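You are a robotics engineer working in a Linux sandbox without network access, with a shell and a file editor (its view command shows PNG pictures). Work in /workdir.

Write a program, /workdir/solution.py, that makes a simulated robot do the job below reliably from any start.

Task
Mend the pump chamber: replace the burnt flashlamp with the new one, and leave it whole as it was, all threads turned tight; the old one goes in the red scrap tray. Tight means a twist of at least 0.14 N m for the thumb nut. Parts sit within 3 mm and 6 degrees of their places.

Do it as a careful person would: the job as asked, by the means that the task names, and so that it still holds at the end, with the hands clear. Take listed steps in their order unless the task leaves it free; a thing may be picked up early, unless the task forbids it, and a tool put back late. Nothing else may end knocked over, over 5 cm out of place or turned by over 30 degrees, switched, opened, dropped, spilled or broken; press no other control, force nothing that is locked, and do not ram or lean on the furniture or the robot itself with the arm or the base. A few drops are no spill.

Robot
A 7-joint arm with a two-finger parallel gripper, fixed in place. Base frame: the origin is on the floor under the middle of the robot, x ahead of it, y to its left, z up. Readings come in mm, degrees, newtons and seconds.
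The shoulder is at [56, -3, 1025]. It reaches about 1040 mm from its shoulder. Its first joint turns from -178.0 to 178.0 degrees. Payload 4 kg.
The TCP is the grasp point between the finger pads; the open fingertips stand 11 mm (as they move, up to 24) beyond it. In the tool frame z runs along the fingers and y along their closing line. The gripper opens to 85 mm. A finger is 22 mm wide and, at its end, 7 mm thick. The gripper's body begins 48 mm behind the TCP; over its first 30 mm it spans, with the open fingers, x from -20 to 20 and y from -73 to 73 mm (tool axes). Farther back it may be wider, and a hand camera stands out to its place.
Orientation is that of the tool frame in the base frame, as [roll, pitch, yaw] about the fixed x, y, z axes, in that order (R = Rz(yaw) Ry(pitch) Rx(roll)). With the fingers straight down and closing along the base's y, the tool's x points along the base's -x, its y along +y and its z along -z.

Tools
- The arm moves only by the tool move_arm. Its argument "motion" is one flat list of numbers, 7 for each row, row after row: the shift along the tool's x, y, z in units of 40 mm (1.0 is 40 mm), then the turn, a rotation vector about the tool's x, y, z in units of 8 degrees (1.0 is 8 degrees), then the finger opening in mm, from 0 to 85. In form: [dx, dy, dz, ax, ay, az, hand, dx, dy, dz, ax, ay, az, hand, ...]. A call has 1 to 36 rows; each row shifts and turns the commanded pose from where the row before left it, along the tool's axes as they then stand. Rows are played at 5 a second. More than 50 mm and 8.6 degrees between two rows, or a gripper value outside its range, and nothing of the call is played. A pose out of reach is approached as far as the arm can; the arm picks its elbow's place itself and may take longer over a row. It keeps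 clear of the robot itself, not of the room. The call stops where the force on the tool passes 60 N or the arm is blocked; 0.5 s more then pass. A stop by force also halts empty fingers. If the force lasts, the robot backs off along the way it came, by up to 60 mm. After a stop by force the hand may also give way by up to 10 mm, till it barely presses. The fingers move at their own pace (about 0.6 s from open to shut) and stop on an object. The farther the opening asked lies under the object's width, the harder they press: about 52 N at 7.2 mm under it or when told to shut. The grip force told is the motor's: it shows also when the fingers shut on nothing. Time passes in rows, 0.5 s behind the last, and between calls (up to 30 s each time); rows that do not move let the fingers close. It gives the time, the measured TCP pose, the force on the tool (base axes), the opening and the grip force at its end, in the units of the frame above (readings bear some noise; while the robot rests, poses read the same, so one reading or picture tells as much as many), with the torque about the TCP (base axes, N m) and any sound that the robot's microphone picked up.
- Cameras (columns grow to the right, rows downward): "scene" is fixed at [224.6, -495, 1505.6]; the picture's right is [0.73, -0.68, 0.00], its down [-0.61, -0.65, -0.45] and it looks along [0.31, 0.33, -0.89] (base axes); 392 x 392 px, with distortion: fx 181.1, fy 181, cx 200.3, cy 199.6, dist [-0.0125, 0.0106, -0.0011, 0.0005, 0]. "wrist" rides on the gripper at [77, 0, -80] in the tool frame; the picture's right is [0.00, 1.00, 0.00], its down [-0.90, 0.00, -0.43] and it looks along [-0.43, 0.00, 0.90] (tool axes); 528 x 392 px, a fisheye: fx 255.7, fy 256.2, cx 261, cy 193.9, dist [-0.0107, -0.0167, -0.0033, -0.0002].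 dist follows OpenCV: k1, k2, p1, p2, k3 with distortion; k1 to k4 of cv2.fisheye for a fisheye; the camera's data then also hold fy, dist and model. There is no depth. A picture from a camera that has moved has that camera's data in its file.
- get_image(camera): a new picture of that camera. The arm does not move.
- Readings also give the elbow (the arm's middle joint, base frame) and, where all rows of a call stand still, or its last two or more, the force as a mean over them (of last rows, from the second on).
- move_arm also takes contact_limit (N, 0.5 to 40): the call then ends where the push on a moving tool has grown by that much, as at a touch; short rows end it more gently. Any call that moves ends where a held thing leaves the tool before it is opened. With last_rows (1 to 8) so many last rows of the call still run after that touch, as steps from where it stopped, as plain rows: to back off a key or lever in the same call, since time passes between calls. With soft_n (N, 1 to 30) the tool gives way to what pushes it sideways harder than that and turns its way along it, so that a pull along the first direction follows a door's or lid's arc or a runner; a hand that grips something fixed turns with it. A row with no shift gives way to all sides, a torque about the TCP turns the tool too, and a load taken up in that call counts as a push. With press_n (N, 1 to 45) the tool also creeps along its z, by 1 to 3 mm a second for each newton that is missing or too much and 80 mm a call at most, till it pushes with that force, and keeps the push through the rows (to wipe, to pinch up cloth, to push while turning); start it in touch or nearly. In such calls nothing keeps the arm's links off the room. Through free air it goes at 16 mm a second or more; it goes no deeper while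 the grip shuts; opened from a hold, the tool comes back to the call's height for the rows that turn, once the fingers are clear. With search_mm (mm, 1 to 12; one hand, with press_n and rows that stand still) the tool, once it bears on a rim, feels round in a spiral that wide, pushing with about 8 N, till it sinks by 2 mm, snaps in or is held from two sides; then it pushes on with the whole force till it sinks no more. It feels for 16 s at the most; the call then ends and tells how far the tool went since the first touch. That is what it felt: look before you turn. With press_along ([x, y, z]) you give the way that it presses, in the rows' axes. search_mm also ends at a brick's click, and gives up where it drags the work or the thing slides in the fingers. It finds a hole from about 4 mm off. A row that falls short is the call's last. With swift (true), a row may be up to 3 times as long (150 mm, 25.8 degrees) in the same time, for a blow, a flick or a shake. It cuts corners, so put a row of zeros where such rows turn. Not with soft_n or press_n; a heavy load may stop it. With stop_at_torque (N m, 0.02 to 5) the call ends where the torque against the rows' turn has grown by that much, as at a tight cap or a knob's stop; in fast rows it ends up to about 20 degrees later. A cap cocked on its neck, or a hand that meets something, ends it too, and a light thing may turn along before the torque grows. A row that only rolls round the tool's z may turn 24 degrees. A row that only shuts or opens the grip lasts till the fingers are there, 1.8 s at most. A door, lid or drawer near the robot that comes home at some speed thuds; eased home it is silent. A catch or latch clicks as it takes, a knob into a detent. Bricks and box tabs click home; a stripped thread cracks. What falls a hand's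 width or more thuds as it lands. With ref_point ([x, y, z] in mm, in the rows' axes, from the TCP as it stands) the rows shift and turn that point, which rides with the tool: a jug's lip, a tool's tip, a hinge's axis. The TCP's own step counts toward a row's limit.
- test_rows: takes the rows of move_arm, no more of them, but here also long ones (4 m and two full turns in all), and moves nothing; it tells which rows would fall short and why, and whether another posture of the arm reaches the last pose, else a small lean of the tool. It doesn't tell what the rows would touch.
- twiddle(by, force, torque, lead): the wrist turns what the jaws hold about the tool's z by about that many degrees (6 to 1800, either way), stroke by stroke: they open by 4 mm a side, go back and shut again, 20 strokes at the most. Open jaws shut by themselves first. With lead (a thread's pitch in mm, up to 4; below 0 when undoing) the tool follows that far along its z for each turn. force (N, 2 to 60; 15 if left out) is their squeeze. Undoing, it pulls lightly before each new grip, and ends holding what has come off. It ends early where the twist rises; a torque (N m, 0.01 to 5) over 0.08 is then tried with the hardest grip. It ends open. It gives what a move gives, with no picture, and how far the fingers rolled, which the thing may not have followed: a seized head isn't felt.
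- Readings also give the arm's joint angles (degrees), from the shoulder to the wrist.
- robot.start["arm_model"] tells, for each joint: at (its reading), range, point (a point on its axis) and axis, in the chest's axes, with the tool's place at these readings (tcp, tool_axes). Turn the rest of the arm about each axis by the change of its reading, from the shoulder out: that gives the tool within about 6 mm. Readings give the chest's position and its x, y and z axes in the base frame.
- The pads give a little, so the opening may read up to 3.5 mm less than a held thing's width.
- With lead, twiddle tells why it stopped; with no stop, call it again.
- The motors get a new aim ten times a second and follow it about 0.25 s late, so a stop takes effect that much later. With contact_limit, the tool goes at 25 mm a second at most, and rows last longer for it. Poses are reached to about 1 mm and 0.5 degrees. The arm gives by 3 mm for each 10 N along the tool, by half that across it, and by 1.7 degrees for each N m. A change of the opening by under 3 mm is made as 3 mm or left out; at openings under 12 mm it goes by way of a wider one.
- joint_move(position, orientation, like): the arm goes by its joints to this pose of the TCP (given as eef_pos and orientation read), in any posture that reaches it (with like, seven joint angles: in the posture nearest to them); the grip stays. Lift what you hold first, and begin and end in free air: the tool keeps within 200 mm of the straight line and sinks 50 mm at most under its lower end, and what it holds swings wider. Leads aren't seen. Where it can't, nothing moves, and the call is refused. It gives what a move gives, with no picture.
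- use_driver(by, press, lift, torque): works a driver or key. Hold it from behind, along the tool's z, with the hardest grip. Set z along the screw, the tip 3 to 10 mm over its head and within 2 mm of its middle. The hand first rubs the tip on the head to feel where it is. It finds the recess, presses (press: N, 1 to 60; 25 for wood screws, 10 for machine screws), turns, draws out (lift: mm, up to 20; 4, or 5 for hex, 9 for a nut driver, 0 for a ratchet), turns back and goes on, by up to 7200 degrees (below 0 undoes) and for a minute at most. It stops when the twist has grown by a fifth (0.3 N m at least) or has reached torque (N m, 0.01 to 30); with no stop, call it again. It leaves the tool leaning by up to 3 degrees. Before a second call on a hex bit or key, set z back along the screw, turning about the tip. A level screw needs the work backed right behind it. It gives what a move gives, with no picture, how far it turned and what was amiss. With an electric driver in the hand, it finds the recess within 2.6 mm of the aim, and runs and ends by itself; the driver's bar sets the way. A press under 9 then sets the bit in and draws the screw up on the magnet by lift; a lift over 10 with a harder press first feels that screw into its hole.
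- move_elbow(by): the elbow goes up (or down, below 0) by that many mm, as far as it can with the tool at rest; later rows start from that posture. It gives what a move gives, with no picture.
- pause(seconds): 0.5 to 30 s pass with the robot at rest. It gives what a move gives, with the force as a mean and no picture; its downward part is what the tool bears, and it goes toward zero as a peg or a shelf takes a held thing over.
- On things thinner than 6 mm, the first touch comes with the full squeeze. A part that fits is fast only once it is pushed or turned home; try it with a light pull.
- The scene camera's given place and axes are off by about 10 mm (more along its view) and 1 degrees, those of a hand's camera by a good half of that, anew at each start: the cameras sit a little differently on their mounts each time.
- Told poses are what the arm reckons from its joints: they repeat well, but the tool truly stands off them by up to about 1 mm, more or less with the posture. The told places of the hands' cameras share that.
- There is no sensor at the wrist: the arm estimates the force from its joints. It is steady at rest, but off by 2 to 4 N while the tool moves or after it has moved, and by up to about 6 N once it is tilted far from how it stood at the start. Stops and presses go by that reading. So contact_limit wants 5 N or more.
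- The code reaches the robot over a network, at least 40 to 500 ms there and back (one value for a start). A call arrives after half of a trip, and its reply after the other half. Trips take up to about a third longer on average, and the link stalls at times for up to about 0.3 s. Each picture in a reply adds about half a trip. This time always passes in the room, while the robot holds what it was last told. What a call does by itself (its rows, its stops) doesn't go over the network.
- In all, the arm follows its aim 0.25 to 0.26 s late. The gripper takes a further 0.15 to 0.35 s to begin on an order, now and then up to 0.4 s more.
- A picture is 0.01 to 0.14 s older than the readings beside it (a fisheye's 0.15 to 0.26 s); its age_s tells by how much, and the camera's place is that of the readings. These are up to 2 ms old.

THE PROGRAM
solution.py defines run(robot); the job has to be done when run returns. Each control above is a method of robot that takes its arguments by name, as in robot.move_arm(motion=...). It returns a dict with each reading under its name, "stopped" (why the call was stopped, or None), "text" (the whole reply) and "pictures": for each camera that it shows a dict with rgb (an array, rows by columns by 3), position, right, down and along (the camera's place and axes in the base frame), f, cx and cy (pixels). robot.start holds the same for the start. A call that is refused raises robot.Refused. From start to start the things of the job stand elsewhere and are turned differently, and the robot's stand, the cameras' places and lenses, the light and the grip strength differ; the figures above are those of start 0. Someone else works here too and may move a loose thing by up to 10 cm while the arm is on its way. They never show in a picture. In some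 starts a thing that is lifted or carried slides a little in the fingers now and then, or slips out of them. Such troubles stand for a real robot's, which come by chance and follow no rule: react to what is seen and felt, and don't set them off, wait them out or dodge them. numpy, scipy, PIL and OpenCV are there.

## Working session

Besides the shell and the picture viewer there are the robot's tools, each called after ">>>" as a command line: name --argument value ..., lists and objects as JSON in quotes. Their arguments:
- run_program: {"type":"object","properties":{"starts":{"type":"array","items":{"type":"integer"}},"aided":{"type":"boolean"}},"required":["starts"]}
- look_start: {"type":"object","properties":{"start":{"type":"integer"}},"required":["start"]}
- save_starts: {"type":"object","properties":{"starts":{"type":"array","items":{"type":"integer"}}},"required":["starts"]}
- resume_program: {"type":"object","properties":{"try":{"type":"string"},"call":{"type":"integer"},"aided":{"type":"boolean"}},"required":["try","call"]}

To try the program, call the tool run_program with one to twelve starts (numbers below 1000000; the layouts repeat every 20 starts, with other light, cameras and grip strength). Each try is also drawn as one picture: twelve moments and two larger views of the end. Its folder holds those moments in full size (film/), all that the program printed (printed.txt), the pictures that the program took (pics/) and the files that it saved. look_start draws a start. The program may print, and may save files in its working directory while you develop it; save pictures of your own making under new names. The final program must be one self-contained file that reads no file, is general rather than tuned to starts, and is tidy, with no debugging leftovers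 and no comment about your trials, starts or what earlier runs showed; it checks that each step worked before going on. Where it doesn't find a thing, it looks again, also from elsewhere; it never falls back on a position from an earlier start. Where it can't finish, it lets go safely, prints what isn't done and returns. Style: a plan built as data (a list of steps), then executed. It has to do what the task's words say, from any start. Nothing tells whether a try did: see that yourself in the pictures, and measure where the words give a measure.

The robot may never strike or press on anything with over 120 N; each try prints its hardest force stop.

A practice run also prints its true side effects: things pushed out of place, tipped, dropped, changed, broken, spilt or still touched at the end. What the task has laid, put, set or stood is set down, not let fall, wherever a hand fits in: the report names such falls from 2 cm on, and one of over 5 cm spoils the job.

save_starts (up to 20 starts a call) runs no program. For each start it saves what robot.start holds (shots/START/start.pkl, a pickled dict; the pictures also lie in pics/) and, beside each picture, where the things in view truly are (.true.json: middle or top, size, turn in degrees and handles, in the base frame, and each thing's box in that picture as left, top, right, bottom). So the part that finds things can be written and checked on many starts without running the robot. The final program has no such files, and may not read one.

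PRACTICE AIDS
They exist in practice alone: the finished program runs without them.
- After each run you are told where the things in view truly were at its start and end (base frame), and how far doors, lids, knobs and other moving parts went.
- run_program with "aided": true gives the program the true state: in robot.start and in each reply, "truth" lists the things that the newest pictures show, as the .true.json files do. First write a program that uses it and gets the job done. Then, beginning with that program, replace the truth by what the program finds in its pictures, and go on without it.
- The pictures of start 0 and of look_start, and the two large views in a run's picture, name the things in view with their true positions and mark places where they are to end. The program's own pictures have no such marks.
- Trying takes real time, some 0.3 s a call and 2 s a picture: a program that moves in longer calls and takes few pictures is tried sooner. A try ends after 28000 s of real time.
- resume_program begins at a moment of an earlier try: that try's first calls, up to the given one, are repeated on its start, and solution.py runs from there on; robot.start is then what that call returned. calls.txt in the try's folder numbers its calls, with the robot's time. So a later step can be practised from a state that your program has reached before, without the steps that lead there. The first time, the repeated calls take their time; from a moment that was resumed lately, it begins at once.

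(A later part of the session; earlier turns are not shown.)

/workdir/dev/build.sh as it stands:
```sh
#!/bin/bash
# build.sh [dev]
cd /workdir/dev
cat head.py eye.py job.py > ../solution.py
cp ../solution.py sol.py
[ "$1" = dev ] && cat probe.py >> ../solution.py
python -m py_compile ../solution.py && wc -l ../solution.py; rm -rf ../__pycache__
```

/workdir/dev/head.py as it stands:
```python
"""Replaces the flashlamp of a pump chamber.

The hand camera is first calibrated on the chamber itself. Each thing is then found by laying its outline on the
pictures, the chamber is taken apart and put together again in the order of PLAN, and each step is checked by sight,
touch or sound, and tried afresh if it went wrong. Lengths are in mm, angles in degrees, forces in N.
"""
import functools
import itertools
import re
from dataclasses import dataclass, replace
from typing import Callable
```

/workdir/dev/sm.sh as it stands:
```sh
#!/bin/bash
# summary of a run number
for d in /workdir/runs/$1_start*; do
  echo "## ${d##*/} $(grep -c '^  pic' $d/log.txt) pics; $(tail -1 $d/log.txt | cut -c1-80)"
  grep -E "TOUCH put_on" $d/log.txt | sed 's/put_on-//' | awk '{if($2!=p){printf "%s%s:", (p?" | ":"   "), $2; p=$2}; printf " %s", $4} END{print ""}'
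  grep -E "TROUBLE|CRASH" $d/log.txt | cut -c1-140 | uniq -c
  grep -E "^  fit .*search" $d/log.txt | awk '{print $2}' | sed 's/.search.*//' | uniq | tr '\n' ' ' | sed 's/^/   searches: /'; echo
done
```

```bash
cd /workdir; dev/build.sh dev; cat dev/eye.py
```

```text
1700 ../solution.py
import cv2
import numpy as np
from scipy import ndimage
from scipy.spatial import ConvexHull
from scipy.spatial.transform import Rotation


# ------------------------------------------------------------------------------------------------------ geometry

UP = np.array([0.0, 0.0, 1.0])
DOWN = np.diag([-1.0, 1.0, -1.0])       # the tool's axes when it points straight down
QUARTER_TURNS = Rotation.create_group("O").as_matrix().round()


def turn(vector):
    """The matrix of a rotation vector given in degrees."""
    return Rotation.from_rotvec(np.asarray(vector, float), degrees=True).as_matrix()


def yawed(angle):
    return turn([0, 0, angle])


def ramp(value, low, high):
    return np.clip((value - low) / (high - low), 0, 1)


def lattice(spans, cell):
    """A grid of points that fills a box, its faces included, at most cell apart."""
    steps = [np.linspace(low, high, int(np.ceil(abs(high - low) / cell)) + 1) for low, high in spans]
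    return np.stack(np.meshgrid(*steps, indexing="ij"), -1)


def skin(spans, cell):
    """Points all over the faces of a box."""
    points = lattice(spans, cell)
    inner = np.zeros(points.shape[:3], bool)
    inner[1:-1, 1:-1, 1:-1] = True
    return points[~inner]


def run_along(corners):
    """How far along a line each of its corners lies."""
    return np.r_[0, np.linalg.norm(np.diff(corners, axis=0), axis=1).cumsum()]


def spread_along(corners, count):
    """So many points, evenly spaced along a line with corners."""
    run = run_along(corners)
    return np.column_stack([np.interp(np.linspace(0, run[-1], count), run, values) for values in np.transpose(corners)])


class Pose:
    def __init__(self, position, axes=np.eye(3)):
        self.p, self.R = np.array(position, float), np.array(axes, float)

    def __matmul__(self, other):
        return Pose(self.place(other.p), self.R @ other.R)

    def place(self, points):
        return np.asarray(points, float) @ self.R.T + self.p

    def local(self, points):
        return (np.asarray(points, float) - self.p) @ self.R

    def inverse(self):
        return Pose(-self.p @ self.R, self.R.T)

    def nudged(self, step):
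        """This pose after a shift (mm) and a turn (degrees) along its own axes."""
        return self @ Pose(step[:3], turn(step[3:]))

    def raised(self, height):
        return Pose(self.p + [0, 0, height], self.R)

    def squared_to(self, direction):
        """This pose turned the least that lays one of its axes along a direction."""
        along = direction @ self.R
        nearest = np.abs(along).argmax()
        swing = np.cross(self.R[:, nearest] * np.sign(along[nearest]), direction)
        sine = np.linalg.norm(swing) + 1e-12
        return Pose(self.p, turn(swing / sine * np.degrees(np.arcsin(sine))) @ self.R)

    def step_to(self, other):
        """The shift and turn that nudged needs to make the other pose of this one."""
        return np.r_[self.local(other.p), Rotation.from_matrix(self.R.T @ other.R).as_rotvec(degrees=True)]

    @property
    def yaw(self):
        return np.degrees(np.arctan2(self.R[1, 0], self.R[0, 0]))

    @property
    def tilt(self):
        return np.degrees(np.arccos(np.clip(self.R[2, 2], -1, 1)))


# -------------------------------------------------------------------------------------------------------- seeing


def hue_mask(rgb, hue, spread, saturation, value):
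    """How surely (0 to 1) each colour is of the given hue and at least so strong and bright."""
    hsv = cv2.cvtColor(np.asarray(rgb, np.float32).reshape(-1, 1, 3), cv2.COLOR_RGB2HSV).reshape(rgb.shape)
    off = np.abs((hsv[..., 0] - hue + 180) % 360 - 180)
    return (ramp(off, spread + 4, spread) * ramp(hsv[..., 1], saturation - 0.1, saturation)
            * ramp(hsv[..., 2], 0.7 * value, value))


class Shot:
    """A white-balanced picture of the hand camera with its geometry."""

    def __init__(self, picture, mount, tool, opening):
        rgb = picture["rgb"].astype(np.float32)
        pixels = rgb[::4, ::4].reshape(-1, 3)
        pixels = pixels[(pixels.min(1) > 30) & (pixels.max(1) < 240)]
        gain = np.ones(3)
        for limit in (0.4, 0.25, 0.15):
            scaled = pixels * gain
            grey = scaled[np.ptp(scaled, axis=1) < limit * scaled.max(1)].mean(0)
            gain *= grey.mean() / grey
        self.rgb = (rgb * gain).astype(np.float32)
        axes = np.column_stack([picture["right"], picture["down"], picture["along"]])
        self.told = Pose(picture["position"], Rotation.from_matrix(axes).as_matrix())
        self.mount, self.tool, self.fingers = mount, tool, finger_solids(opening)
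        self.focal = np.array([picture["f"], picture["fy"]], float)
        self.centre = np.array([picture["cx"], picture["cy"]], float)
        self.dist = np.array(picture["dist"], float)

    @property
    def camera(self):
        return self.told.nudged(self.mount)

    def project(self, points, camera=None):
        q = (camera or self.camera).local(points)
        radius = np.hypot(q[..., 0], q[..., 1]) + 1e-9
        angle = np.minimum(np.arctan2(radius, q[..., 2]), 1.5)
        scale = angle * np.polyval(np.r_[self.dist[::-1], 1], angle ** 2) / radius
        return q[..., :2] * scale[..., None] * self.focal + self.centre

    def shows(self, points):
        """Which points lie in the picture and are not hidden by the hand."""
        pixels, (rows, columns) = self.project(points), self.rgb.shape[:2]
        seen = (pixels > 3).all(-1) & (pixels < [columns - 4, rows - 4]).all(-1)
        seen &= np.linalg.norm(pixels - self.centre, axis=-1) < columns / 2 - 9
        eye, points = self.tool.local(self.camera.p), self.tool.local(points)
        for finger in self.fingers:
            seen &= finger.entry(eye, points) > 1
        return seen

    def sample(self, pixels):
        pixels = pixels.astype(np.float32)
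        return cv2.remap(self.rgb, pixels[..., 0], pixels[..., 1], cv2.INTER_CUBIC, borderMode=cv2.BORDER_REPLICATE)


class Paint:
    """A surface's colour: mixes of red, green and blue in which it stands out, and the range of its hue."""

    def __init__(self, mixes, *shade):
        self.mixes, self.shade = np.array(mixes, np.float32).reshape(-1, 3), shade

    def mask(self, rgb):
        return hue_mask(rgb, *self.shade)


BLUE = Paint((-1, 0, 1), 214, 14, 0.35, 22)
YELLOW = Paint((0.5, 0.5, -1), 52, 14, 0.25, 60)
GOLD = Paint((0.5, 0.5, -1), 45, 13, 0.3, 25)
COPPER = Paint((1, -0.3, -0.7), 21, 9, 0.4, 30)
RED = Paint((1, -0.5, -0.5), 0, 9, 0.4, 50)
DARK = Paint((-1 / 3, -1 / 3, -1 / 3))
GLASS = Paint((-1.4, 0.1, 1.6))
STEEL = Paint((1.5, 0, -1.5))
SOOT = Paint([(-0.6, 0, 0), (2, 0, -2)])


def glare(rgb):
    """How much each colour is that of a yellow or red metal with the light shining off it."""
    red, green, blue = np.moveaxis(rgb, -1, 0)
    return ramp(red, 225, 245) * ramp(red - blue, 15, 45) * ramp(green - blue, 10, 25)


def sooty(rgb):
    warmth = rgb[..., 0] - rgb[..., 2]
    return ramp(rgb[..., 0], 190, 140) * ramp(warmth, 3, 9) * ramp(warmth, 70, 35)


def any_of(*colours):
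    return lambda rgb: np.max([colour(rgb) for colour in colours], 0)


class Solid:
    """A convex prism: an anticlockwise outline drawn out along one axis."""

    def __init__(self, outline, low, high, paint=None, axis=2):
        outline = np.array(outline, float)
        n = len(outline)
        side = np.roll(outline, -1, 0) - outline
        side = np.c_[side[:, 1], -side[:, 0], np.zeros(n)] / np.linalg.norm(side, axis=1, keepdims=True)
        points = np.vstack([np.c_[outline, np.full(n, z)] for z in (low, high)])
        self.points = np.roll(points, axis + 1, 1)
        self.normals = np.roll(np.vstack([side, [0, 0, -1], [0, 0, 1]]), axis + 1, 1)
        self.offsets = (self.points @ self.normals.T).max(0)
        self.edges = np.array([edge for i in range(n) for edge in (
            (i, (i + 1) % n, i, n), (n + i, n + (i + 1) % n, i, n + 1), (i, n + i, (i - 1) % n, i))])
        self.paint = paint

    def holds(self, points):
        return (points @ self.normals.T <= self.offsets).all(-1)

    def entry(self, eye, points):
        """At what share of the way from the eye to each point its ray enters the solid (inf: never)."""
        speed = (points - eye) @ self.normals.T
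        share = (self.offsets - self.normals @ eye) / np.where(np.abs(speed) < 1e-9, 1e-9, speed)
        enter = np.where(speed < 0, share, 0).max(-1)
        return np.where(enter < np.where(speed >= 0, share, np.inf).min(-1), enter, np.inf)

    def rim(self, eye, spacing):
        """Points on the outline that the eye sees, with the directions along it and out of it."""
        facing = self.normals @ eye > self.offsets
        points, along, outward = [], [], []
        for a, b, one, other in self.edges[facing[self.edges[:, 2]] != facing[self.edges[:, 3]]]:
            edge = self.points[b] - self.points[a]
            length = np.linalg.norm(edge)
            if length < 0.6:
                continue
            n = max(1, int(length / spacing))
            out = np.cross(edge, self.points[a] - eye)
            out *= np.sign(out @ (self.normals[one] + self.normals[other])) / np.linalg.norm(out)
            points.append(self.points[a] + edge * ((np.arange(n) + 0.5) / n)[:, None])
            along += [edge / length] * n
            outward += [out] * n
        return np.vstack(points), np.array(along), np.array(outward)


def box(x, y, z, paint=None):
    (x0, x1), (y0, y1), (z0, z1) = [(-v / 2, v / 2) if np.isscalar(v) else sorted(v) for v in (x, y, z)]
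    return Solid([(x0, y0), (x1, y0), (x1, y1), (x0, y1)], z0, z1, paint)


def rod(diameter, low, high, paint=None, axis=2, centre=(0, 0)):
    angles = np.arange(20) * np.pi / 10
    return Solid(np.c_[np.cos(angles), np.sin(angles)] * diameter * 0.503 + centre, low, high, paint, axis)


def channel(length, width, height, wall, roof, paint):
    return [box(length, width, (height / 2 - roof, height / 2), paint)] + [
        box(length, (s * width / 2, s * (width / 2 - wall)), height, paint) for s in (-1, 1)]


def fingertip(opening):
    """How far the fingertips stand beyond the TCP."""
    return np.interp(opening, [20, 40, 57, 72, 85], [24, 22.5, 19.7, 16, 11])


def finger_solids(opening):
    tip, half = fingertip(opening), opening / 2
    return [box(70, 90, (-90, -50))] + [solid for s in (-1, 1) for solid in (
        box(24, (s * (half + 1.5), s * (half + 13)), (tip - 40, tip + 1)),
        box(40, (s * (half + 1.5), s * 75), (-70, tip - 34)))]


def outline(shot, solids, pose, spacing=2.5):
    """The points of a thing's outline that a shot shows: in the thing's axes, in pixels, their normals, paints."""
    eye = pose.local(shot.camera.p)
    found = []
    for solid in solids:
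        if solid.paint is None:
            continue
        points, along, outward = solid.rim(eye, spacing)
        seen = shot.shows(pose.place(points))
        for other in solids:
            if other is not solid:
                entry = other.entry(eye, points + outward * 0.6)
                seen &= np.isinf(entry) if other.paint is solid.paint else entry > 0.99
        pixels, ahead, beside = [shot.project(pose.place(points + d * 0.5)) for d in (0, along, outward)]
        normals = (ahead - pixels) @ [[0, 1], [-1, 0]]
        normals *= np.sign((normals * (beside - pixels)).sum(1, keepdims=True))
        normals /= np.linalg.norm(normals, axis=1, keepdims=True) + 1e-9
        if seen.any():
            found.append((points[seen], pixels[seen], normals[seen], solid.paint))
    return found


def match_edges(shot, solids, pose, reach):
    """Seeks the colour edge within reach (pixels) of each outline point."""
    steps = np.arange(-reach - 2.5, reach + 2.6, 0.5)
    matches = []
    for points, pixels, normals, paint in outline(shot, solids, pose):
        line = pixels[:, None] + steps[:, None] * normals[:, None]
        colours = np.mean([shot.sample(line + k * normals[:, None, ::-1] * [1, -1]) for k in (-1, 0, 1)], 0)
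        level = colours @ paint.mixes.T
        fall = np.maximum(level[:, 3:-5] + level[:, 2:-6] - level[:, 5:-3] - level[:, 6:-2], 0).max(-1) / 2
        score = fall[:, 1:-1] * (fall[:, 1:-1] >= np.maximum(fall[:, :-2], fall[:, 2:]))
        if paint.shade:
            mask = paint.mask(colours)
            score = score * mask[:, 1:-9] * (1 - 0.9 * mask[:, 10:])
        best = np.argmax(np.minimum(score, 25 + 0.2 * score) * np.exp(-(steps[5:-5] / reach) ** 2), 1)
        rows = np.arange(len(best))
        before, peak, after = [fall[rows, best + k] for k in range(3)]
        offset = steps[best + 5] + np.clip(0.25 * (after - before) / np.maximum(2 * peak - before - after, 1e-3), -1, 1)
        matches.append((points, pixels + offset[:, None] * normals, normals, ramp(score[rows, best], 4, 20)))
    return [np.concatenate(column) for column in zip(*matches)]


def settle(residuals, state, sigma, weights, scale):
    """Robust least squares; sigma holds how far each unknown is expected to lie from zero."""
    state = state.copy()
    free = np.flatnonzero(sigma)
    for _ in range(4):
        error = residuals(state)
        slopes = np.column_stack([residuals(state + 0.02 * np.eye(len(state))[i]) - error for i in free]) / 0.02
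        weighted = slopes.T * weights / (1 + (error / scale) ** 2) ** 2
        prior = 1 / sigma[free] ** 2
        state[free] -= np.linalg.solve(weighted @ slopes + np.diag(prior), weighted @ error + prior * state[free])
    return state


def fit(shots, solids, guess, sigma, reaches=(8, 4, 2, 1.5), calibrate=False):
    """Lays a thing's outline on the shots. Gives its pose and the share of the outline that lies on an edge.

    The share is taken for its ends and for its sides, and the lesser counts. With calibrate, the camera's seat on
    its mount is fitted too.
    """
    mount = shots[0].mount
    state = np.r_[np.zeros(6), mount]
    sigma = np.r_[sigma, np.multiply([6, 6, 6, 1, 1, 1], calibrate)]

    def residuals(state):
        pose = guess.nudged(state[:6])
        return np.concatenate([((shot.project(pose.place(points), shot.told.nudged(state[6:])) - pixels)
                                * normals).sum(1) for shot, (points, pixels, normals, _) in matches])

    for reach in reaches:
        matches = [(shot, match_edges(shot, solids, guess.nudged(state[:6]), reach)) for shot in shots]
        matches = [(shot, match) for shot, match in matches if match]
        if not matches:
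            return guess, 0.0
        weights = np.concatenate([match[3] for _, match in matches])
        state = settle(residuals, state, sigma, weights, 0.8 * reach)
        mount[:] = state[6:]
    error = residuals(state)
    on_edge = (weights > 0.2) & (np.abs(error) < 1.2)
    level_axes = np.argsort(np.abs(guess.R[2]))[:2]
    leverage = [(residuals(state + np.eye(12)[axis]) - error) ** 2 + 1e-9 for axis in level_axes]
    return guess.nudged(state[:6]), min(np.average(on_edge, weights=share) for share in leverage)


def evidence(shots, solids, pose):
    """How many points of a thing's outline lie on an edge, less half of those that do not."""
    total = 0
    for shot in shots:
        match = match_edges(shot, solids, pose, 1.5)
        if match:
            points, pixels, normals, weights = match
            error = ((shot.project(pose.place(points)) - pixels) * normals).sum(1)
            total += np.where((weights > 0.2) & (np.abs(error) < 1), 1, -0.5).sum()
    return total


def seek(shots, face, colour, centre, radius, levels):
    """Level poses near centre at which all shots show a patch of this colour, the likeliest first.

    The face gives the patch's length, its width and its height over the thing's middle.
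    """
    length, width, rise = face
    cell = max(2.0, width / 12)
    border = max(6.0, 2 * cell)

    def grid(span):
        steps = np.arange(-int(span / cell), int(span / cell) + 1) * cell
        return np.stack(np.meshgrid(steps, steps, [0.0]), -1)[:, :, 0]

    offsets, patch = grid(radius + length / 2 + border), grid(np.hypot(length, width) / 2 + border)
    stencils = {}
    for yaw in range(0, 180, 4 if length > 4 * width else 10):
        beyond = (np.abs(patch @ yawed(yaw))[..., :2] - [length / 2, width / 2]).max(-1)
        face, ring = beyond < 0, (beyond > 1) & (beyond < 1 + border)
        stencils[yaw] = (face / face.sum() - ring / ring.sum()).astype(np.float32)
    best = np.zeros(offsets.shape)
    for level in levels:
        points = offsets + [centre[0], centre[1], level + rise]
        plans = [np.where(shot.shows(points), colour(shot.sample(shot.project(points))), np.nan) for shot in shots]
        plan = np.nan_to_num(np.fmin.reduce(plans)).astype(np.float32)
        for yaw, stencil in stencils.items():
            score = cv2.filter2D(plan, -1, stencil)
            better = score > best[..., 0]
            best[better, 0], best[better, 1:] = score[better], (level, yaw)
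    scores = best[..., 0] * (np.linalg.norm(offsets, axis=-1) < radius)
    poses = []
    while scores.max() > 0.15 and len(poses) < 8:
        at = np.unravel_index(scores.argmax(), scores.shape)
        poses.append(Pose(offsets[at] + [centre[0], centre[1], best[at][1]], yawed(best[at][2])))
        apart = np.abs((offsets - offsets[at]) @ poses[-1].R)
        scores[(apart[..., 0] < 0.7 * length) & (apart[..., 1] < width)] = 0
    return poses


def carve(shots, colour, grid):
    """How surely each point of a grid lies within something of this colour, by the two shots that doubt it most."""
    points = grid.reshape(len(grid), -1, 3)
    views = [np.where(shot.shows(points), colour(shot.sample(shot.project(points))), np.nan) for shot in shots]
    return np.nan_to_num(np.sort(views, 0)[:2].mean(0)).reshape(grid.shape[:3])


def tumble(grid, filled, solids, rng, tries=300):
    """Poses, any way up, at which a thing fills what has been carved out of a grid, the likeliest first."""
    hull = ConvexHull(np.vstack([solid.points for solid in solids]))
    size, corner, cell = hull.max_bound - hull.min_bound, grid[0, 0, 0], grid[1, 1, 1] - grid[0, 0, 0]
    cloud = rng.uniform(hull.min_bound - 6, hull.max_bound + 6, (5000, 3))
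    beyond = (np.c_[cloud, np.ones(len(cloud))] @ hull.equations.T).max(1)
    probes = np.vstack([cloud[(beyond < -1) & (beyond > -6)][:120], cloud[beyond > 1.5][:120]])

    def score(states):
        places = probes @ turn(-states[:, 3:]) + states[:, None, :3]
        values = ndimage.map_coordinates(filled, np.moveaxis((places - corner) / cell, -1, 0), order=1)
        return values[:, :120].mean(1) - values[:, 120:].mean(1)

    odds = ndimage.uniform_filter(filled.astype(float), int(size.min() / cell.max())).clip(0).ravel() ** 3 + 1e-12
    states = np.c_[rng.choice(grid.reshape(-1, 3), tries, p=odds / odds.sum()), rng.normal(0, 70, (tries, 3))]
    best = score(states)
    for spread in np.geomspace(1, 0.1, 120):
        steps = rng.normal(0, spread, states.shape) * rng.random((tries, 1)) * np.repeat([0.15 * size.max(), 40], 3)
        scores = score(states + steps)
        better = scores > best
        states[better] += steps[better]
        best[better] = scores[better]
    return [Pose(states[i, :3], turn(states[i, 3:])) for i in np.argsort(-best) if best[i] > 0.12]
```

>>> run_program --starts '[130,131,132,124,150,170]' --aided true

```text
start 130: the program ran to its end; ended at 1664 s after 469 calls; force stops 0; side effects: none; picture: runs/020_start130/film.png
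truly, at the start (base frame, mm): new flashlamp middle [484.0, -289.0, 926.0], turned -65.0 degrees; chamber cover middle [560.0, -10.0, 950.0], turned -90.0 degrees; thumb nut middle [560.0, 89.0, 984.0], turned -90.0 degrees; thumb nut middle [560.0, -109.0, 984.0], turned -90.0 degrees; red scrap tray top [432.0, -18.0, 905.0], turned -91.0 degrees; scrap tray middle [432.0, -18.0, 912.0], turned -91.0 degrees; laser safety glasses middle [722.0, -30.0, 925.0], turned -80.0 degrees
truly, at the end (base frame, mm): chamber cover middle [560.0, -10.0, 950.0], turned -90.0 degrees; thumb nut middle [560.0, 89.0, 984.0], turned 81.0 degrees; thumb nut middle [560.0, -109.0, 984.0], turned 52.0 degrees; burnt flashlamp middle [434.0, -18.0, 911.0], turned -91.0 degrees; red scrap tray top [432.0, -18.0, 905.0], turned -91.0 degrees; scrap tray middle [432.0, -18.0, 912.0], turned -91.0 degrees; lamp rest middle [484.0, -289.0, 914.0], turned -65.0 degrees; laser safety glasses middle [722.0, -30.0, 925.0], turned -80.0 degrees; long steel post middle [670.0, -190.0, 952.0], turned -90.0 degrees
truly, parts that move: laser power knob turns from 0 (shut) to 270 (open) degrees: 135 at the start, 135 to 135 on the way, 135 at the end; laser switch turns from 0 (shut) to 90 (open) degrees: 0 at the start, 0 to 0 on the way, 0 at the end; filter wheel turns from 0 (shut) to 270 (open) degrees: 0 at the start, 0 to 0 on the way, 0 at the end; post holder thumbscrew turns from 0 (shut) to 360 (open) degrees: 0 at the start, 0 to 0 on the way, 0 at the end; polariser lever turns from 0 (shut) to 90 (open) degrees: 0 at the start, 0 to 0 on the way, 0 at the end
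The flashlamp is replaced, the chamber is whole and the burnt lamp lies in the scrap tray.

start 131: the program ran to its end; ended at 1384 s after 400 calls; force stops 0; side effects: none; picture: runs/020_start131/film.png
truly, at the start (base frame, mm): new flashlamp middle [536.0, -306.0, 926.0], turned -107.0 degrees; chamber cover middle [660.0, -10.0, 950.0], turned -90.0 degrees; thumb nut middle [660.0, 89.0, 984.0], turned -90.0 degrees; thumb nut middle [660.0, -109.0, 984.0], turned -90.0 degrees; red scrap tray top [685.0, -301.0, 904.0], turned -87.0 degrees
truly, at the end (base frame, mm): chamber cover middle [660.0, -11.0, 950.0], turned -90.0 degrees; thumb nut middle [660.0, 89.0, 984.0], turned 82.0 degrees; thumb nut middle [660.0, -109.0, 984.0], turned 180.0 degrees; burnt flashlamp middle [684.0, -300.0, 910.0], turned -87.0 degrees; red scrap tray top [685.0, -301.0, 904.0], turned -87.0 degrees; lamp rest middle [536.0, -306.0, 914.0], turned -107.0 degrees; laser safety glasses middle [822.0, -30.0, 925.0], turned -80.0 degrees; long steel post middle [770.0, -190.0, 952.0], turned -90.0 degrees; scrap tray middle [685.0, -301.0, 911.0], turned -87.0 degrees
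truly, parts that move: laser power knob turns from 0 (shut) to 270 (open) degrees: 135 at the start, 135 to 135 on the way, 135 at the end; laser switch turns from 0 (shut) to 90 (open) degrees: 0 at the start, 0 to 0 on the way, 0 at the end; filter wheel turns from 0 (shut) to 270 (open) degrees: 0 at the start, 0 to 0 on the way, 0 at the end; polariser lever turns from 0 (shut) to 90 (open) degrees: 0 at the start, 0 to 0 on the way, 0 at the end; post holder thumbscrew turns from 0 (shut) to 360 (open) degrees: 0 at the start, 0 to 0 on the way, 0 at the end
The flashlamp is replaced, the chamber is whole and the burnt lamp lies in the scrap tray.

start 132: the program ran to its end; ended at 226 s after 144 calls; force stops 0; side effects: none; picture: runs/020_start132/film.png
truly, at the start (base frame, mm): new flashlamp middle [533.0, -176.0, 926.0], turned -84.0 degrees; chamber cover middle [660.0, 90.0, 950.0], turned -90.0 degrees; thumb nut middle [660.0, 189.0, 984.0], turned -90.0 degrees; thumb nut middle [660.0, -9.0, 984.0], turned -90.0 degrees; red scrap tray top [671.0, -185.0, 904.0], turned -91.0 degrees; lamp rest middle [533.0, -176.0, 914.0], turned -84.0 degrees; scrap tray middle [671.0, -185.0, 911.0], turned -91.0 degrees
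truly, at the end (base frame, mm): new flashlamp middle [533.0, -176.0, 926.0], turned -84.0 degrees; chamber cover middle [660.0, 90.0, 950.0], turned -90.0 degrees; thumb nut middle [660.0, 189.0, 984.0], turned -90.0 degrees; thumb nut middle [660.0, -9.0, 984.0], turned -90.0 degrees; red scrap tray top [671.0, -185.0, 904.0], turned -91.0 degrees; laser safety glasses middle [822.0, 70.0, 925.0], turned -80.0 degrees; long steel post middle [770.0, -90.0, 952.0], turned -90.0 degrees; scrap tray middle [671.0, -185.0, 911.0], turned -91.0 degrees; short steel post middle [840.0, -130.0, 940.0], turned -90.0 degrees; lamp rest middle [533.0, -176.0, 914.0], turned -84.0 degrees; grey glass filter middle [850.0, -221.0, 931.0], turned -90.0 degrees; filter rack middle [850.0, -250.0, 913.0], turned -90.0 degrees; red glass filter middle [850.0, -256.0, 931.0], turned -90.0 degrees; laser power knob middle [1014.0, 90.0, 955.0], turned to 135.0 degrees (shut 0.0, open 270.0); blue glass filter middle [850.0, -291.0, 931.0], turned -90.0 degrees; laser switch middle [1014.0, 170.0, 960.0], turned to 0.0 degrees (shut 0.0, open 90.0)
truly, parts that move: laser power knob turns from 0 (shut) to 270 (open) degrees: 135 at the start, 135 to 135 on the way, 135 at the end; laser switch turns from 0 (shut) to 90 (open) degrees: 0 at the start, 0 to 0 on the way, 0 at the end
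Stopped, as the views of the chamber do not agree. Not done: measure the chamber; find the scrap tray; find the new lamp; unscrew the right nut; unscrew the left nut; lift off the cover; lift off the hood; pull off the left clip; pull off the right clip; lay the burnt lamp in the scrap tray; lay the new lamp in the chamber; snap on the right clip; snap on the left clip; put on the hood; put on the cover; screw the left nut tight; screw the right nut tight; see that the burnt lamp is still in the tray; take the hand away

start 124: the program ran to its end; ended at 1575 s after 455 calls; force stops 0; side effects: none; picture: runs/020_start124/film.png
truly, at the start (base frame, mm): new flashlamp middle [473.0, -331.0, 926.0], turned -100.0 degrees; chamber cover middle [610.0, -10.0, 950.0], turned -90.0 degrees; thumb nut middle [610.0, 89.0, 984.0], turned -90.0 degrees; red scrap tray top [632.0, -306.0, 904.0], turned -96.0 degrees; lamp rest middle [473.0, -331.0, 914.0], turned -100.0 degrees; scrap tray middle [632.0, -306.0, 911.0], turned -96.0 degrees; long steel post middle [720.0, -190.0, 952.0], turned -90.0 degrees
truly, at the end (base frame, mm): chamber cover middle [610.0, -10.0, 950.0], turned -90.0 degrees; thumb nut middle [610.0, 89.0, 984.0], turned 78.0 degrees; thumb nut middle [610.0, -109.0, 984.0], turned 70.0 degrees; burnt flashlamp middle [633.0, -307.0, 910.0], turned -95.0 degrees; red scrap tray top [632.0, -306.0, 904.0], turned -96.0 degrees; laser safety glasses middle [772.0, -30.0, 925.0], turned -80.0 degrees; lamp rest middle [473.0, -331.0, 914.0], turned -100.0 degrees; long steel post middle [720.0, -190.0, 952.0], turned -90.0 degrees
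truly, parts that move: laser power knob turns from 0 (shut) to 270 (open) degrees: 135 at the start, 135 to 135 on the way, 135 at the end; laser switch turns from 0 (shut) to 90 (open) degrees: 0 at the start, 0 to 0 on the way, 0 at the end; filter wheel turns from 0 (shut) to 270 (open) degrees: 0 at the start, 0 to 0 on the way, 0 at the end; post holder thumbscrew turns from 0 (shut) to 360 (open) degrees: 0 at the start, 0 to 0 on the way, 0 at the end
The flashlamp is replaced, the chamber is whole and the burnt lamp lies in the scrap tray.

start 150: the program ran to its end; ended at 1062 s after 397 calls; force stops 0; side effects: none; picture: runs/020_start150/film.png
truly, at the start (base frame, mm): new flashlamp middle [484.0, -289.0, 926.0], turned -65.0 degrees; chamber cover middle [560.0, -10.0, 950.0], turned -90.0 degrees; thumb nut middle [560.0, 89.0, 984.0], turned -90.0 degrees; thumb nut middle [560.0, -109.0, 984.0], turned -90.0 degrees; red scrap tray top [432.0, -18.0, 905.0], turned -91.0 degrees; lamp rest middle [484.0, -289.0, 914.0], turned -65.0 degrees; scrap tray middle [432.0, -18.0, 912.0], turned -91.0 degrees; long steel post middle [670.0, -190.0, 952.0], turned -90.0 degrees; short steel post middle [740.0, -230.0, 940.0], turned -90.0 degrees
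truly, at the end (base frame, mm): new flashlamp middle [561.0, -10.0, 950.0], turned -90.0 degrees; reflector hood middle [470.0, -438.0, 945.0], turned -149.0 degrees; chamber cover middle [402.0, -372.0, 924.0], turned -90.0 degrees; contact clip middle [560.0, 55.0, 954.0], turned -90.0 degrees; thumb nut middle [555.0, -223.0, 910.0], turned 90.0 degrees; contact clip middle [560.0, -77.0, 953.0], turned -90.0 degrees; thumb nut middle [556.0, -181.0, 910.0], turned 90.0 degrees; burnt flashlamp middle [432.0, -18.0, 911.0], turned -91.0 degrees; red scrap tray top [430.0, -18.0, 905.0], turned -91.0 degrees; scrap tray middle [430.0, -18.0, 912.0], turned -91.0 degrees; laser safety glasses middle [722.0, -30.0, 925.0], turned -80.0 degrees; long steel post middle [670.0, -190.0, 952.0], turned -90.0 degrees; lamp rest middle [496.0, -324.0, 914.0], turned -70.0 degrees
truly, parts that move: laser power knob turns from 0 (shut) to 270 (open) degrees: 135 at the start, 135 to 135 on the way, 135 at the end; laser switch turns from 0 (shut) to 90 (open) degrees: 0 at the start, 0 to 0 on the way, 0 at the end; filter wheel turns from 0 (shut) to 270 (open) degrees: 0 at the start, 0 to 0 on the way, 0 at the end; post holder thumbscrew turns from 0 (shut) to 360 (open) degrees: 0 at the start, 0 to 0 on the way, 0 at the end
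Stopped, as there is no room to turn the hood over. Not done: put on the hood; put on the cover; screw the left nut tight; screw the right nut tight; see that the burnt lamp is still in the tray; take the hand away

start 170: the program ran to its end; ended at 1631 s after 947 calls; force stops 0; side effects: none; picture: runs/020_start170/film.png
truly, at the start (base frame, mm): new flashlamp middle [484.0, -289.0, 926.0], turned -65.0 degrees; chamber cover middle [560.0, -10.0, 950.0], turned -90.0 degrees; thumb nut middle [560.0, 89.0, 984.0], turned -90.0 degrees; thumb nut middle [560.0, -109.0, 984.0], turned -90.0 degrees; red scrap tray top [432.0, -18.0, 905.0], turned -91.0 degrees; scrap tray middle [432.0, -18.0, 912.0], turned -91.0 degrees
truly, at the end (base frame, mm): new flashlamp middle [561.0, -5.0, 954.0], turned -91.0 degrees; reflector hood middle [395.0, -177.0, 921.0], turned -90.0 degrees; chamber cover middle [403.0, -372.0, 924.0], turned -90.0 degrees; contact clip middle [495.0, -150.0, 915.0], turned -90.0 degrees; thumb nut middle [556.0, -223.0, 910.0], turned 90.0 degrees; contact clip middle [560.0, -73.0, 954.0], turned -91.0 degrees; thumb nut middle [555.0, -181.0, 910.0], turned 87.0 degrees; burnt flashlamp middle [433.0, -18.0, 911.0], turned -90.0 degrees; red scrap tray top [432.0, -18.0, 905.0], turned -91.0 degrees; scrap tray middle [432.0, -18.0, 912.0], turned -91.0 degrees; lamp rest middle [485.0, -288.0, 914.0], turned -65.0 degrees; laser safety glasses middle [722.0, -30.0, 925.0], turned -80.0 degrees; long steel post middle [670.0, -190.0, 952.0], turned -90.0 degrees
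truly, parts that move: laser switch turns from 0 (shut) to 90 (open) degrees: 0 at the start, 0 to 0 on the way, 0 at the end; laser power knob turns from 0 (shut) to 270 (open) degrees: 135 at the start, 135 to 135 on the way, 135 at the end; filter wheel turns from 0 (shut) to 270 (open) degrees: 0 at the start, 0 to 0 on the way, 0 at the end; post holder thumbscrew turns from 0 (shut) to 360 (open) degrees: 0 at the start, 0 to 0 on the way, 0 at the end
Stopped, as the left clip does not go into its seat. Not done: snap on the left clip; put on the hood; put on the cover; screw the left nut tight; screw the right nut tight; see that the burnt lamp is still in the tray; take the hand away
```

```bash
cd /workdir; dev/sm.sh 020; grep -E "fit|TROUBLE" runs/020_start132/log.txt | head -34 | cut -c1-170
```

```text
## 020_start124 141 pics; END
   newlamp: -0.2 | rightclip: 1.2 | leftclip: 0.7 0.9 | hood: 0.4 | cover: -0.1 | leftnut: 0.5 | rightnut: 0.6
   searches: search.find_loose.take_stock.fit in_tray 
## 020_start130 140 pics; END
   newlamp: 0.1 | rightclip: 0.7 | leftclip: 10.2 0.9 | hood: 1.1 | cover: -0.4 | leftnut: -0.4 | rightnut: 0.1 0.1 0.6
   searches: reach_for in_tray 
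## 020_start131 122 pics; END
   newlamp: -0.5 | rightclip: 1.3 | leftclip: 1.1 | hood: 0.4 | cover: -0.2 | leftnut: 0.3 | rightnut: 0.2
      1 !!! TROUBLE take_off-rightnut it slipped out of the fingers
      1 !!! TROUBLE take_off-cover it slipped out of the fingers
   searches: in_tray 
## 020_start132 72 pics; END

      6 !!! TROUBLE measure_chamber the views of the chamber do not agree

## 020_start150 119 pics; END
   newlamp: 0.2 | rightclip: 11.6 11.7 0.6 | leftclip: 1.1 | hood: -0.3 1.5 11.1
      1 !!! TROUBLE put_on-hood it slipped out of the fingers
      2 !!! TROUBLE put_on-hood something is in the way of the hood
      3 !!! TROUBLE put_on-hood there is no room to turn the hood over
      6 !!! TROUBLE lambda there is no room to turn the hood over
   searches: search.find_loose.take_stock.fit 
## 020_start170 239 pics; END
   newlamp: 3.8 2.6 | rightclip: 0.1 | leftclip: 10.7 10.0 8.0 10.7 8.0 7.7 10.7 10.7 10.6 10.7 10.7 10.9 10.5 10.8 8.0 7.9 0.2 6.7 6.7 6.8 6.7 6.6 6.5 9.8 9.5 6.7 9.2 6.8 9.5 9.9 9.6 6.8 6.3 -0.7 7.9 7.6 7.9 7.9 7.8 7.8 10.7 10.8 10.5 7.6 10.6 10.0 10.6 10.7 8.1 7.5 0.1 11.1 11.1 11.1 11.1 8.1 10.7 11.1 11.2 11.2 10.9 8.0 10.9 10.9 11.1 8.3 7.9 0.4 7.8 7.9 10.9 10.6 8.0 7.7 11.0 10.6 10.8 10.8 7.7 10.4 10.7 10.6 7.9 7.8 0.2 7.7 7.8 10.5 10.7 9.8 10.6 10.4 10.5 10.3 10.5 10.3 10.6 10.6 10.5 8.0 7.7
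      2 !!! TROUBLE measure_chamber the views of the chamber do not agree
      6 !!! TROUBLE put_on-leftclip the left clip does not go into its seat
   searches: reach_for 
  fit measure_chamber.spot_chamber.fit share 0.58 step [-7.4 9.5 17.9 0.0 0.0 0.5] at [652.7 91.8 945.9] yaw 90.5 
  fit measure_chamber.fit share 0.00 step [0.0 0.0 0.0 0.0 0.0 0.0] at [652.7 91.8 945.9] yaw 90.5 [-45.05 28.38 98.09 -6.07 -4.25 4.73]
  fit measure_chamber.fit share 0.00 step [0.0 0.0 0.0 0.0 0.0 0.0] at [652.7 91.8 945.9] yaw 90.5 [-45.05 28.38 98.09 -6.07 -4.25 4.73]
  fit measure_chamber.fit share 0.00 step [0.0 0.0 0.0 0.0 0.0 0.0] at [652.7 91.8 945.9] yaw 90.5 [-45.05 28.38 98.09 -6.07 -4.25 4.73]
  fit measure_chamber.fit share 0.00 step [0.0 0.0 0.0 0.0 0.0 0.0] at [652.7 91.8 945.9] yaw 90.5 [-45.05 28.38 98.09 -6.07 -4.25 4.73]
  fit measure_chamber.fit share 0.00 step [0.0 0.0 0.0 0.0 0.0 0.0] at [652.7 91.8 945.9] yaw 90.5 [-45.05 28.38 98.09 -6.07 -4.25 4.73]
  fit measure_chamber.fit share 0.00 step [0.0 0.0 0.0 0.0 0.0 0.0] at [652.7 91.8 945.9] yaw 90.5 [-45.05 28.38 98.09 -6.07 -4.25 4.73]
  fit measure_chamber.fit share 0.00 step [0.0 0.0 0.0 0.0 0.0 0.0] at [652.7 91.8 945.9] yaw 90.5 [-45.05 28.38 98.09 -6.07 -4.25 4.73]
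  fit measure_chamber.fit share 0.00 step [0.0 0.0 0.0 0.0 0.0 0.0] at [652.7 91.8 945.9] yaw 90.5 [-45.05 28.38 98.09 -6.07 -4.25 4.73]
  fit measure_chamber.fit share 0.00 step [0.0 0.0 0.0 0.0 0.0 0.0] at [652.7 91.8 945.9] yaw 90.5 [-45.05 28.38 98.09 -6.07 -4.25 4.73]
  fit measure_chamber.fit share 0.00 step [0.0 0.0 0.0 0.0 0.0 0.0] at [652.7 91.8 945.9] yaw 90.5 [-45.05 28.38 98.09 -6.07 -4.25 4.73]
  fit measure_chamber.fit share 0.00 step [0.0 0.0 0.0 0.0 0.0 0.0] at [652.7 91.8 945.9] yaw 90.5 [-45.05 28.38 98.09 -6.07 -4.25 4.73]
  fit measure_chamber.fit share 0.00 step [0.0 0.0 0.0 0.0 0.0 0.0] at [652.7 91.8 945.9] yaw 90.5 [-45.05 28.38 98.09 -6.07 -4.25 4.73]
!!! TROUBLE measure_chamber the views of the chamber do not agree
  fit measure_chamber.spot_chamber.fit share 0.57 step [-7.4 10.3 18.0 0.0 0.0 0.6] at [652.5 91.8 946.0] yaw 90.6 
  fit measure_chamber.fit share 0.00 step [0.0 0.0 0.0 0.0 0.0 0.0] at [652.5 91.8 946.0] yaw 90.6 [-54.04 35.87 90.70 -7.10 -4.31 5.62]
  fit measure_chamber.fit share 0.00 step [0.0 0.0 0.0 0.0 0.0 0.0] at [652.5 91.8 946.0] yaw 90.6 [-54.04 35.87 90.70 -7.10 -4.31 5.62]
  fit measure_chamber.fit share 0.00 step [0.0 0.0 0.0 0.0 0.0 0.0] at [652.5 91.8 946.0] yaw 90.6 [-54.04 35.87 90.70 -7.10 -4.31 5.62]
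  fit measure_chamber.fit share 0.00 step [0.0 0.0 0.0 0.0 0.0 0.0] at [652.5 91.8 946.0] yaw 90.6 [-54.04 35.87 90.70 -7.10 -4.31 5.62]
  fit measure_chamber.fit share 0.00 step [0.0 0.0 0.0 0.0 0.0 0.0] at [652.5 91.8 946.0] yaw 90.6 [-54.04 35.87 90.70 -7.10 -4.31 5.62]
  fit measure_chamber.fit share 0.00 step [0.0 0.0 0.0 0.0 0.0 0.0] at [652.5 91.8 946.0] yaw 90.6 [-54.04 35.87 90.70 -7.10 -4.31 5.62]
  fit measure_chamber.fit share 0.00 step [0.0 0.0 0.0 0.0 0.0 0.0] at [652.5 91.8 946.0] yaw 90.6 [-54.04 35.87 90.70 -7.10 -4.31 5.62]
  fit measure_chamber.fit share 0.00 step [0.0 0.0 0.0 0.0 0.0 0.0] at [652.5 91.8 946.0] yaw 90.6 [-54.04 35.87 90.70 -7.10 -4.31 5.62]
  fit measure_chamber.fit share 0.00 step [0.0 0.0 0.0 0.0 0.0 0.0] at [652.5 91.8 946.0] yaw 90.6 [-54.04 35.87 90.70 -7.10 -4.31 5.62]
  fit measure_chamber.fit share 0.00 step [0.0 0.0 0.0 0.0 0.0 0.0] at [652.5 91.8 946.0] yaw 90.6 [-54.04 35.87 90.70 -7.10 -4.31 5.62]
  fit measure_chamber.fit share 0.00 step [0.0 0.0 0.0 0.0 0.0 0.0] at [652.5 91.8 946.0] yaw 90.6 [-54.04 35.87 90.70 -7.10 -4.31 5.62]
  fit measure_chamber.fit share 0.00 step [0.0 0.0 0.0 0.0 0.0 0.0] at [652.5 91.8 946.0] yaw 90.6 [-54.04 35.87 90.70 -7.10 -4.31 5.62]
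!!! TROUBLE measure_chamber the views of the chamber do not agree
  fit measure_chamber.spot_chamber.fit share 0.58 step [-5.4 8.9 17.4 0.0 0.0 0.6] at [652.7 92.1 945.4] yaw 90.6 
  fit measure_chamber.fit share 0.00 step [0.0 0.0 0.0 0.0 0.0 0.0] at [652.7 92.1 945.4] yaw 90.6 [-49.17 32.49 91.23 -6.45 -4.36 4.92]
  fit measure_chamber.fit share 0.00 step [0.0 0.0 0.0 0.0 0.0 0.0] at [652.7 92.1 945.4] yaw 90.6 [-49.17 32.49 91.23 -6.45 -4.36 4.92]
  fit measure_chamber.fit share 0.00 step [0.0 0.0 0.0 0.0 0.0 0.0] at [652.7 92.1 945.4] yaw 90.6 [-49.17 32.49 91.23 -6.45 -4.36 4.92]
  fit measure_chamber.fit share 0.00 step [0.0 0.0 0.0 0.0 0.0 0.0] at [652.7 92.1 945.4] yaw 90.6 [-49.17 32.49 91.23 -6.45 -4.36 4.92]
  fit measure_chamber.fit share 0.00 step [0.0 0.0 0.0 0.0 0.0 0.0] at [652.7 92.1 945.4] yaw 90.6 [-49.17 32.49 91.23 -6.45 -4.36 4.92]
```

```bash
cd /workdir; awk '/=== STEP put_on-newlamp/{f=1} /=== STEP put_on-rightclip/{f=0} f' runs/020_start170/log.txt | grep -vE "truth \('(laser|long|short|thumb|red|scrap|filter|grey|blue|contact|refl|chamber)" | cut -c1-190 | head -70
```

```text
=== STEP put_on-newlamp
    approach.travel.cross_to.follow 746.9 [431.8 -20.3 1037.0] [-179.9 -0.3 -90.4] F [-0 0 0] w 18.9 0.1  
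    approach.travel.cross_to.follow 749.4 [484.4 -289.9 1036.6] [179.8 0.2 -64.9] F [-2 1 1] w 18.9 0.0  
    reach_for.approach.travel.set_fingers 750.6 [484.2 -289.3 1036.8] [179.8 0.2 -65.0] F [-2 0 1] w 27.5 0.0  
    approach.travel.go.follow 751.6 [484.4 -288.8 1003.3] [-179.9 -0.2 -65.0] F [-2 -1 2] w 27.5 0.1  
  pic 087_put_on-newlamp_fetch-reach_for-approach-confirm
  fit reach_for.approach.confirm.fit share 0.90 step [-0.6 -0.1 -0.0 0.0 0.0 0.1] at [484.8 -289.7 926.4] yaw 115.2 
  fit approach.confirm.take_stock.fit share 0.97 step [0.3 0.2 -0.0 0.0 0.0 0.0] at [556.4 -224.9 911.6] yaw 90.0 
  fit approach.confirm.take_stock.fit share 1.00 step [-0.7 0.6 -0.0 0.0 0.0 0.0] at [555.4 -182.9 911.6] yaw 90.0 
  fit approach.confirm.take_stock.fit share 0.00 step [0.1 0.2 0.0 0.0 0.0 -0.2] at [403.0 -373.0 924.4] yaw 89.8 
  fit approach.confirm.take_stock.fit share 0.83 step [0.0 -0.1 -0.0 -0.0 0.0 0.5] at [395.4 -178.1 921.2] yaw 90.5 
  fit approach.confirm.take_stock.fit share 0.00 step [0.0 0.0 0.0 0.0 0.0 0.0] at [500.7 -185.0 915.1] yaw 90.5 
    look_from.travel.cross_to.follow 753.1 [484.7 -289.0 1037.8] [-179.9 -0.3 -64.9] F [-2 -0 0] w 27.5 0.1  
    look_from.travel.cross_to.follow 756.9 [368.8 -371.8 1036.6] [179.8 0.1 177.7] F [1 1 2] w 27.5 0.1  
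    views_round.look_from.travel.set_fingers 758.6 [368.3 -371.5 1036.5] [179.8 0.0 177.7] F [1 -0 2] w 84.8 0.0  
  pic 088_put_on-newlamp_search-find_loose-views_round-look_from
    look_from.travel.cross_to.follow 762.0 [401.5 -408.1 1037.0] [179.8 -0.1 -92.4] F [-2 2 0] w 84.8 0.1  
  pic 089_put_on-newlamp_search-find_loose-views_round-look_from
    look_from.travel.cross_to.follow 765.5 [438.7 -374.9 1037.4] [-180.0 0.0 -2.5] F [-2 1 0] w 84.8 0.0  
  pic 090_put_on-newlamp_search-find_loose-views_round-look_from
    look_from.travel.cross_to.follow 769.0 [404.2 -338.3 1036.7] [179.9 -0.1 87.7] F [-1 -0 1] w 84.8 0.0  
  pic 091_put_on-newlamp_search-find_loose-views_round-look_from
  fit find_loose.identify.weigh.fit share 0.81 step [0.1 -0.1 0.1 -0.5 -0.0 0.0] at [403.3 -372.9 924.5] yaw 89.9 
  fit find_loose.identify.weigh.fit share 0.81 step [0.0 0.1 -0.5 0.0 -0.0 0.0] at [403.2 -372.9 924.6] yaw 89.9 
  fit find_loose.identify.weigh.fit share 0.87 step [0.2 -2.0 -0.1 13.5 0.5 -1.7] at [403.3 -373.0 924.5] yaw -90.1 
  fit find_loose.identify.weigh.fit share 0.87 step [-0.0 0.1 0.4 0.0 -0.0 0.0] at [403.2 -372.9 924.6] yaw -90.1 
  fit find_loose.identify.weigh.fit share 0.83 step [-14.8 -4.1 3.2 14.2 1.0 -1.2] at [403.3 -372.9 924.5] yaw 89.9 
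  fit find_loose.identify.weigh.fit share 0.87 step [0.0 -0.1 0.4 -0.0 -0.0 0.0] at [403.2 -372.9 924.6] yaw 89.9 
  fit find_loose.identify.weigh.fit share 0.80 step [0.5 2.7 -11.1 10.0 5.1 -1.1] at [403.3 -372.9 924.5] yaw 89.9 
  fit find_loose.identify.weigh.fit share 0.81 step [0.0 0.1 -0.5 0.0 -0.0 0.0] at [403.2 -372.9 924.6] yaw 89.9 
  fit find_loose.identify.weigh.fit share 0.02 step [-5.3 -1.2 8.3 -7.8 -3.2 -0.7] at [406.7 -402.5 928.8] yaw -90.1 
  fit find_loose.identify.weigh.fit share 0.01 step [-5.8 -0.8 0.5 -0.0 -0.1 -0.0] at [406.2 -396.7 928.7] yaw -90.2 
  fit find_loose.identify.weigh.fit share 0.08 step [-3.3 1.3 0.4 7.0 -0.4 -5.0] at [399.9 -374.0 934.4] yaw -87.5 
  fit find_loose.identify.weigh.fit share 0.43 step [-0.8 -0.6 -0.2 -0.0 -3.5 0.0] at [400.0 -373.2 929.0] yaw -90.1 
  fit find_loose.identify.weigh.fit share 0.16 step [-0.6 0.6 1.0 -9.6 -0.3 -1.6] at [403.4 -374.2 929.9] yaw -93.6 
  fit find_loose.identify.weigh.fit share 0.87 step [-1.2 0.3 0.4 -0.0 -0.0 -3.8] at [403.2 -372.9 924.6] yaw -90.1 
  fit find_loose.identify.weigh.fit share 0.08 step [-3.8 -6.2 -2.6 6.9 -1.3 2.2] at [399.7 -374.0 934.9] yaw -87.5 
  fit find_loose.identify.weigh.fit share 0.43 step [-0.8 -0.6 -0.4 0.0 -3.5 0.0] at [400.0 -373.2 929.0] yaw -90.1 
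  fit find_loose.identify.weigh.fit share 0.34 step [-0.2 6.1 -9.0 5.0 -7.1 -2.6] at [401.0 -372.9 927.6] yaw -90.4 
  fit find_loose.identify.weigh.fit share 0.44 step [0.2 0.6 -0.9 0.0 -0.4 0.0] at [400.0 -373.1 929.0] yaw -90.1 
  fit find_loose.identify.weigh.fit share 0.46 step [-0.4 1.9 -0.6 10.3 -0.1 -0.5] at [402.6 -373.3 926.5] yaw 89.8 
  fit find_loose.identify.weigh.fit share 0.44 step [0.2 -0.6 -2.5 -0.0 0.1 -0.0] at [400.0 -373.1 929.0] yaw 89.9 
  fit find_loose.identify.weigh.fit share 0.45 step [-0.4 -1.9 0.6 10.3 0.1 0.5] at [402.6 -373.3 926.5] yaw 89.8 
  fit find_loose.identify.weigh.fit share 0.44 step [0.2 0.6 2.5 -0.0 -0.1 0.0] at [400.0 -373.1 929.0] yaw 89.9 
    look_from.travel.cross_to.follow 779.2 [432.6 -204.5 1087.1] [-179.8 -25.2 -28.9] F [-1 0 0] w 84.8 0.0  
  pic 092_put_on-newlamp_find_level-survey-view_from_above-look_from
    look_from.travel.cross_to.follow 780.8 [438.1 -307.9 1087.5] [179.8 -24.9 -39.0] F [0 0 0] w 84.8 0.0  
  pic 093_put_on-newlamp_find_level-survey-view_from_above-look_from
  fit reach_for.search.find_level.fit share 0.49 step [-1.2 0.7 0.8 -0.0 0.8 -1.0] at [484.7 -289.0 927.8] yaw 115.0 
  fit reach_for.search.find_level.fit share 0.29 step [1.5 0.6 4.5 0.0 -5.7 1.3] at [457.6 -274.6 911.5] yaw 117.3 
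  fit reach_for.search.find_level.fit share 0.13 step [3.0 -1.1 1.3 0.0 1.2 2.7] at [414.0 -166.7 968.3] yaw 90.7 
  fit reach_for.search.find_level.fit share 0.17 step [4.4 -3.8 9.9 -0.0 3.7 3.5] at [370.7 -351.4 977.0] yaw 91.5 
  fit reach_for.search.find_level.fit share 0.29 step [-5.8 0.1 -0.3 -0.0 -1.9 1.0] at [354.5 -345.5 936.8] yaw 89.0 
  fit reach_for.search.find_level.fit share 0.14 step [-3.6 0.4 1.9 -0.0 1.9 1.6] at [489.1 -151.8 908.9] yaw 9.6 
  fit reach_for.search.find_level.fit share 0.10 step [-3.4 -4.2 11.2 0.0 -4.1 1.3] at [367.3 -251.9 958.3] yaw 1.3 
  fit reach_for.search.find_level.fit share 0.30 step [6.9 -5.5 25.6 0.0 7.4 2.5] at [432.5 -331.0 992.7] yaw 90.5 
    approach.travel.cross_to.follow 785.2 [492.3 -305.3 1037.5] [179.9 0.0 -65.3] F [-2 1 -1] w 84.8 0.2  
    reach_for.approach.travel.set_fingers 786.7 [492.4 -305.1 1037.5] [179.9 0.0 -65.2] F [-2 1 -1] w 28.5 0.1  
    approach.travel.go.follow 787.7 [492.1 -305.7 1002.8] [179.9 0.0 -64.7] F [-2 2 -0] w 28.5 0.0  
  pic 094_put_on-newlamp_fetch-reach_for-approach-confirm
  fit reach_for.approach.confirm.fit share 0.76 step [-0.6 0.2 -0.0 -0.0 -0.0 -0.0] at [484.8 -289.7 926.4] yaw 115.0 
    reach_for.approach.go.follow 790.2 [492.4 -306.3 968.8] [179.9 0.0 -65.2] F [-2 0 1] w 28.5 0.0  
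  pic 095_put_on-newlamp_fetch-reach_for-approach-confirm
  fit reach_for.approach.confirm.fit share 0.51 step [-0.0 -0.2 -0.0 0.0 0.0 0.0] at [485.0 -289.6 926.4] yaw 115.0 
    reach_for.approach.go.follow 792.3 [493.1 -306.0 946.0] [-179.7 0.3 -64.8] F [-2 -0 1] w 28.5 0.0  
  pic 096_put_on-newlamp_fetch-reach_for-approach-confirm
  fit reach_for.approach.confirm.fit share 0.41 step [-0.2 -0.1 0.0 0.0 0.0 0.0] at [485.2 -289.8 926.4] yaw 115.1 
    fetch.reach_for.pick_up.set_fingers 794.4 [493.2 -306.0 946.3] [-179.7 0.2 -64.8] F [-2 -1 1] w 9.6 35.9  
  pic 097_put_on-newlamp_put_on-fetch-reach_for-pick_up
        truth ('new flashlamp', (485.0, -288.0, 926.0), -65.0, 0)
```

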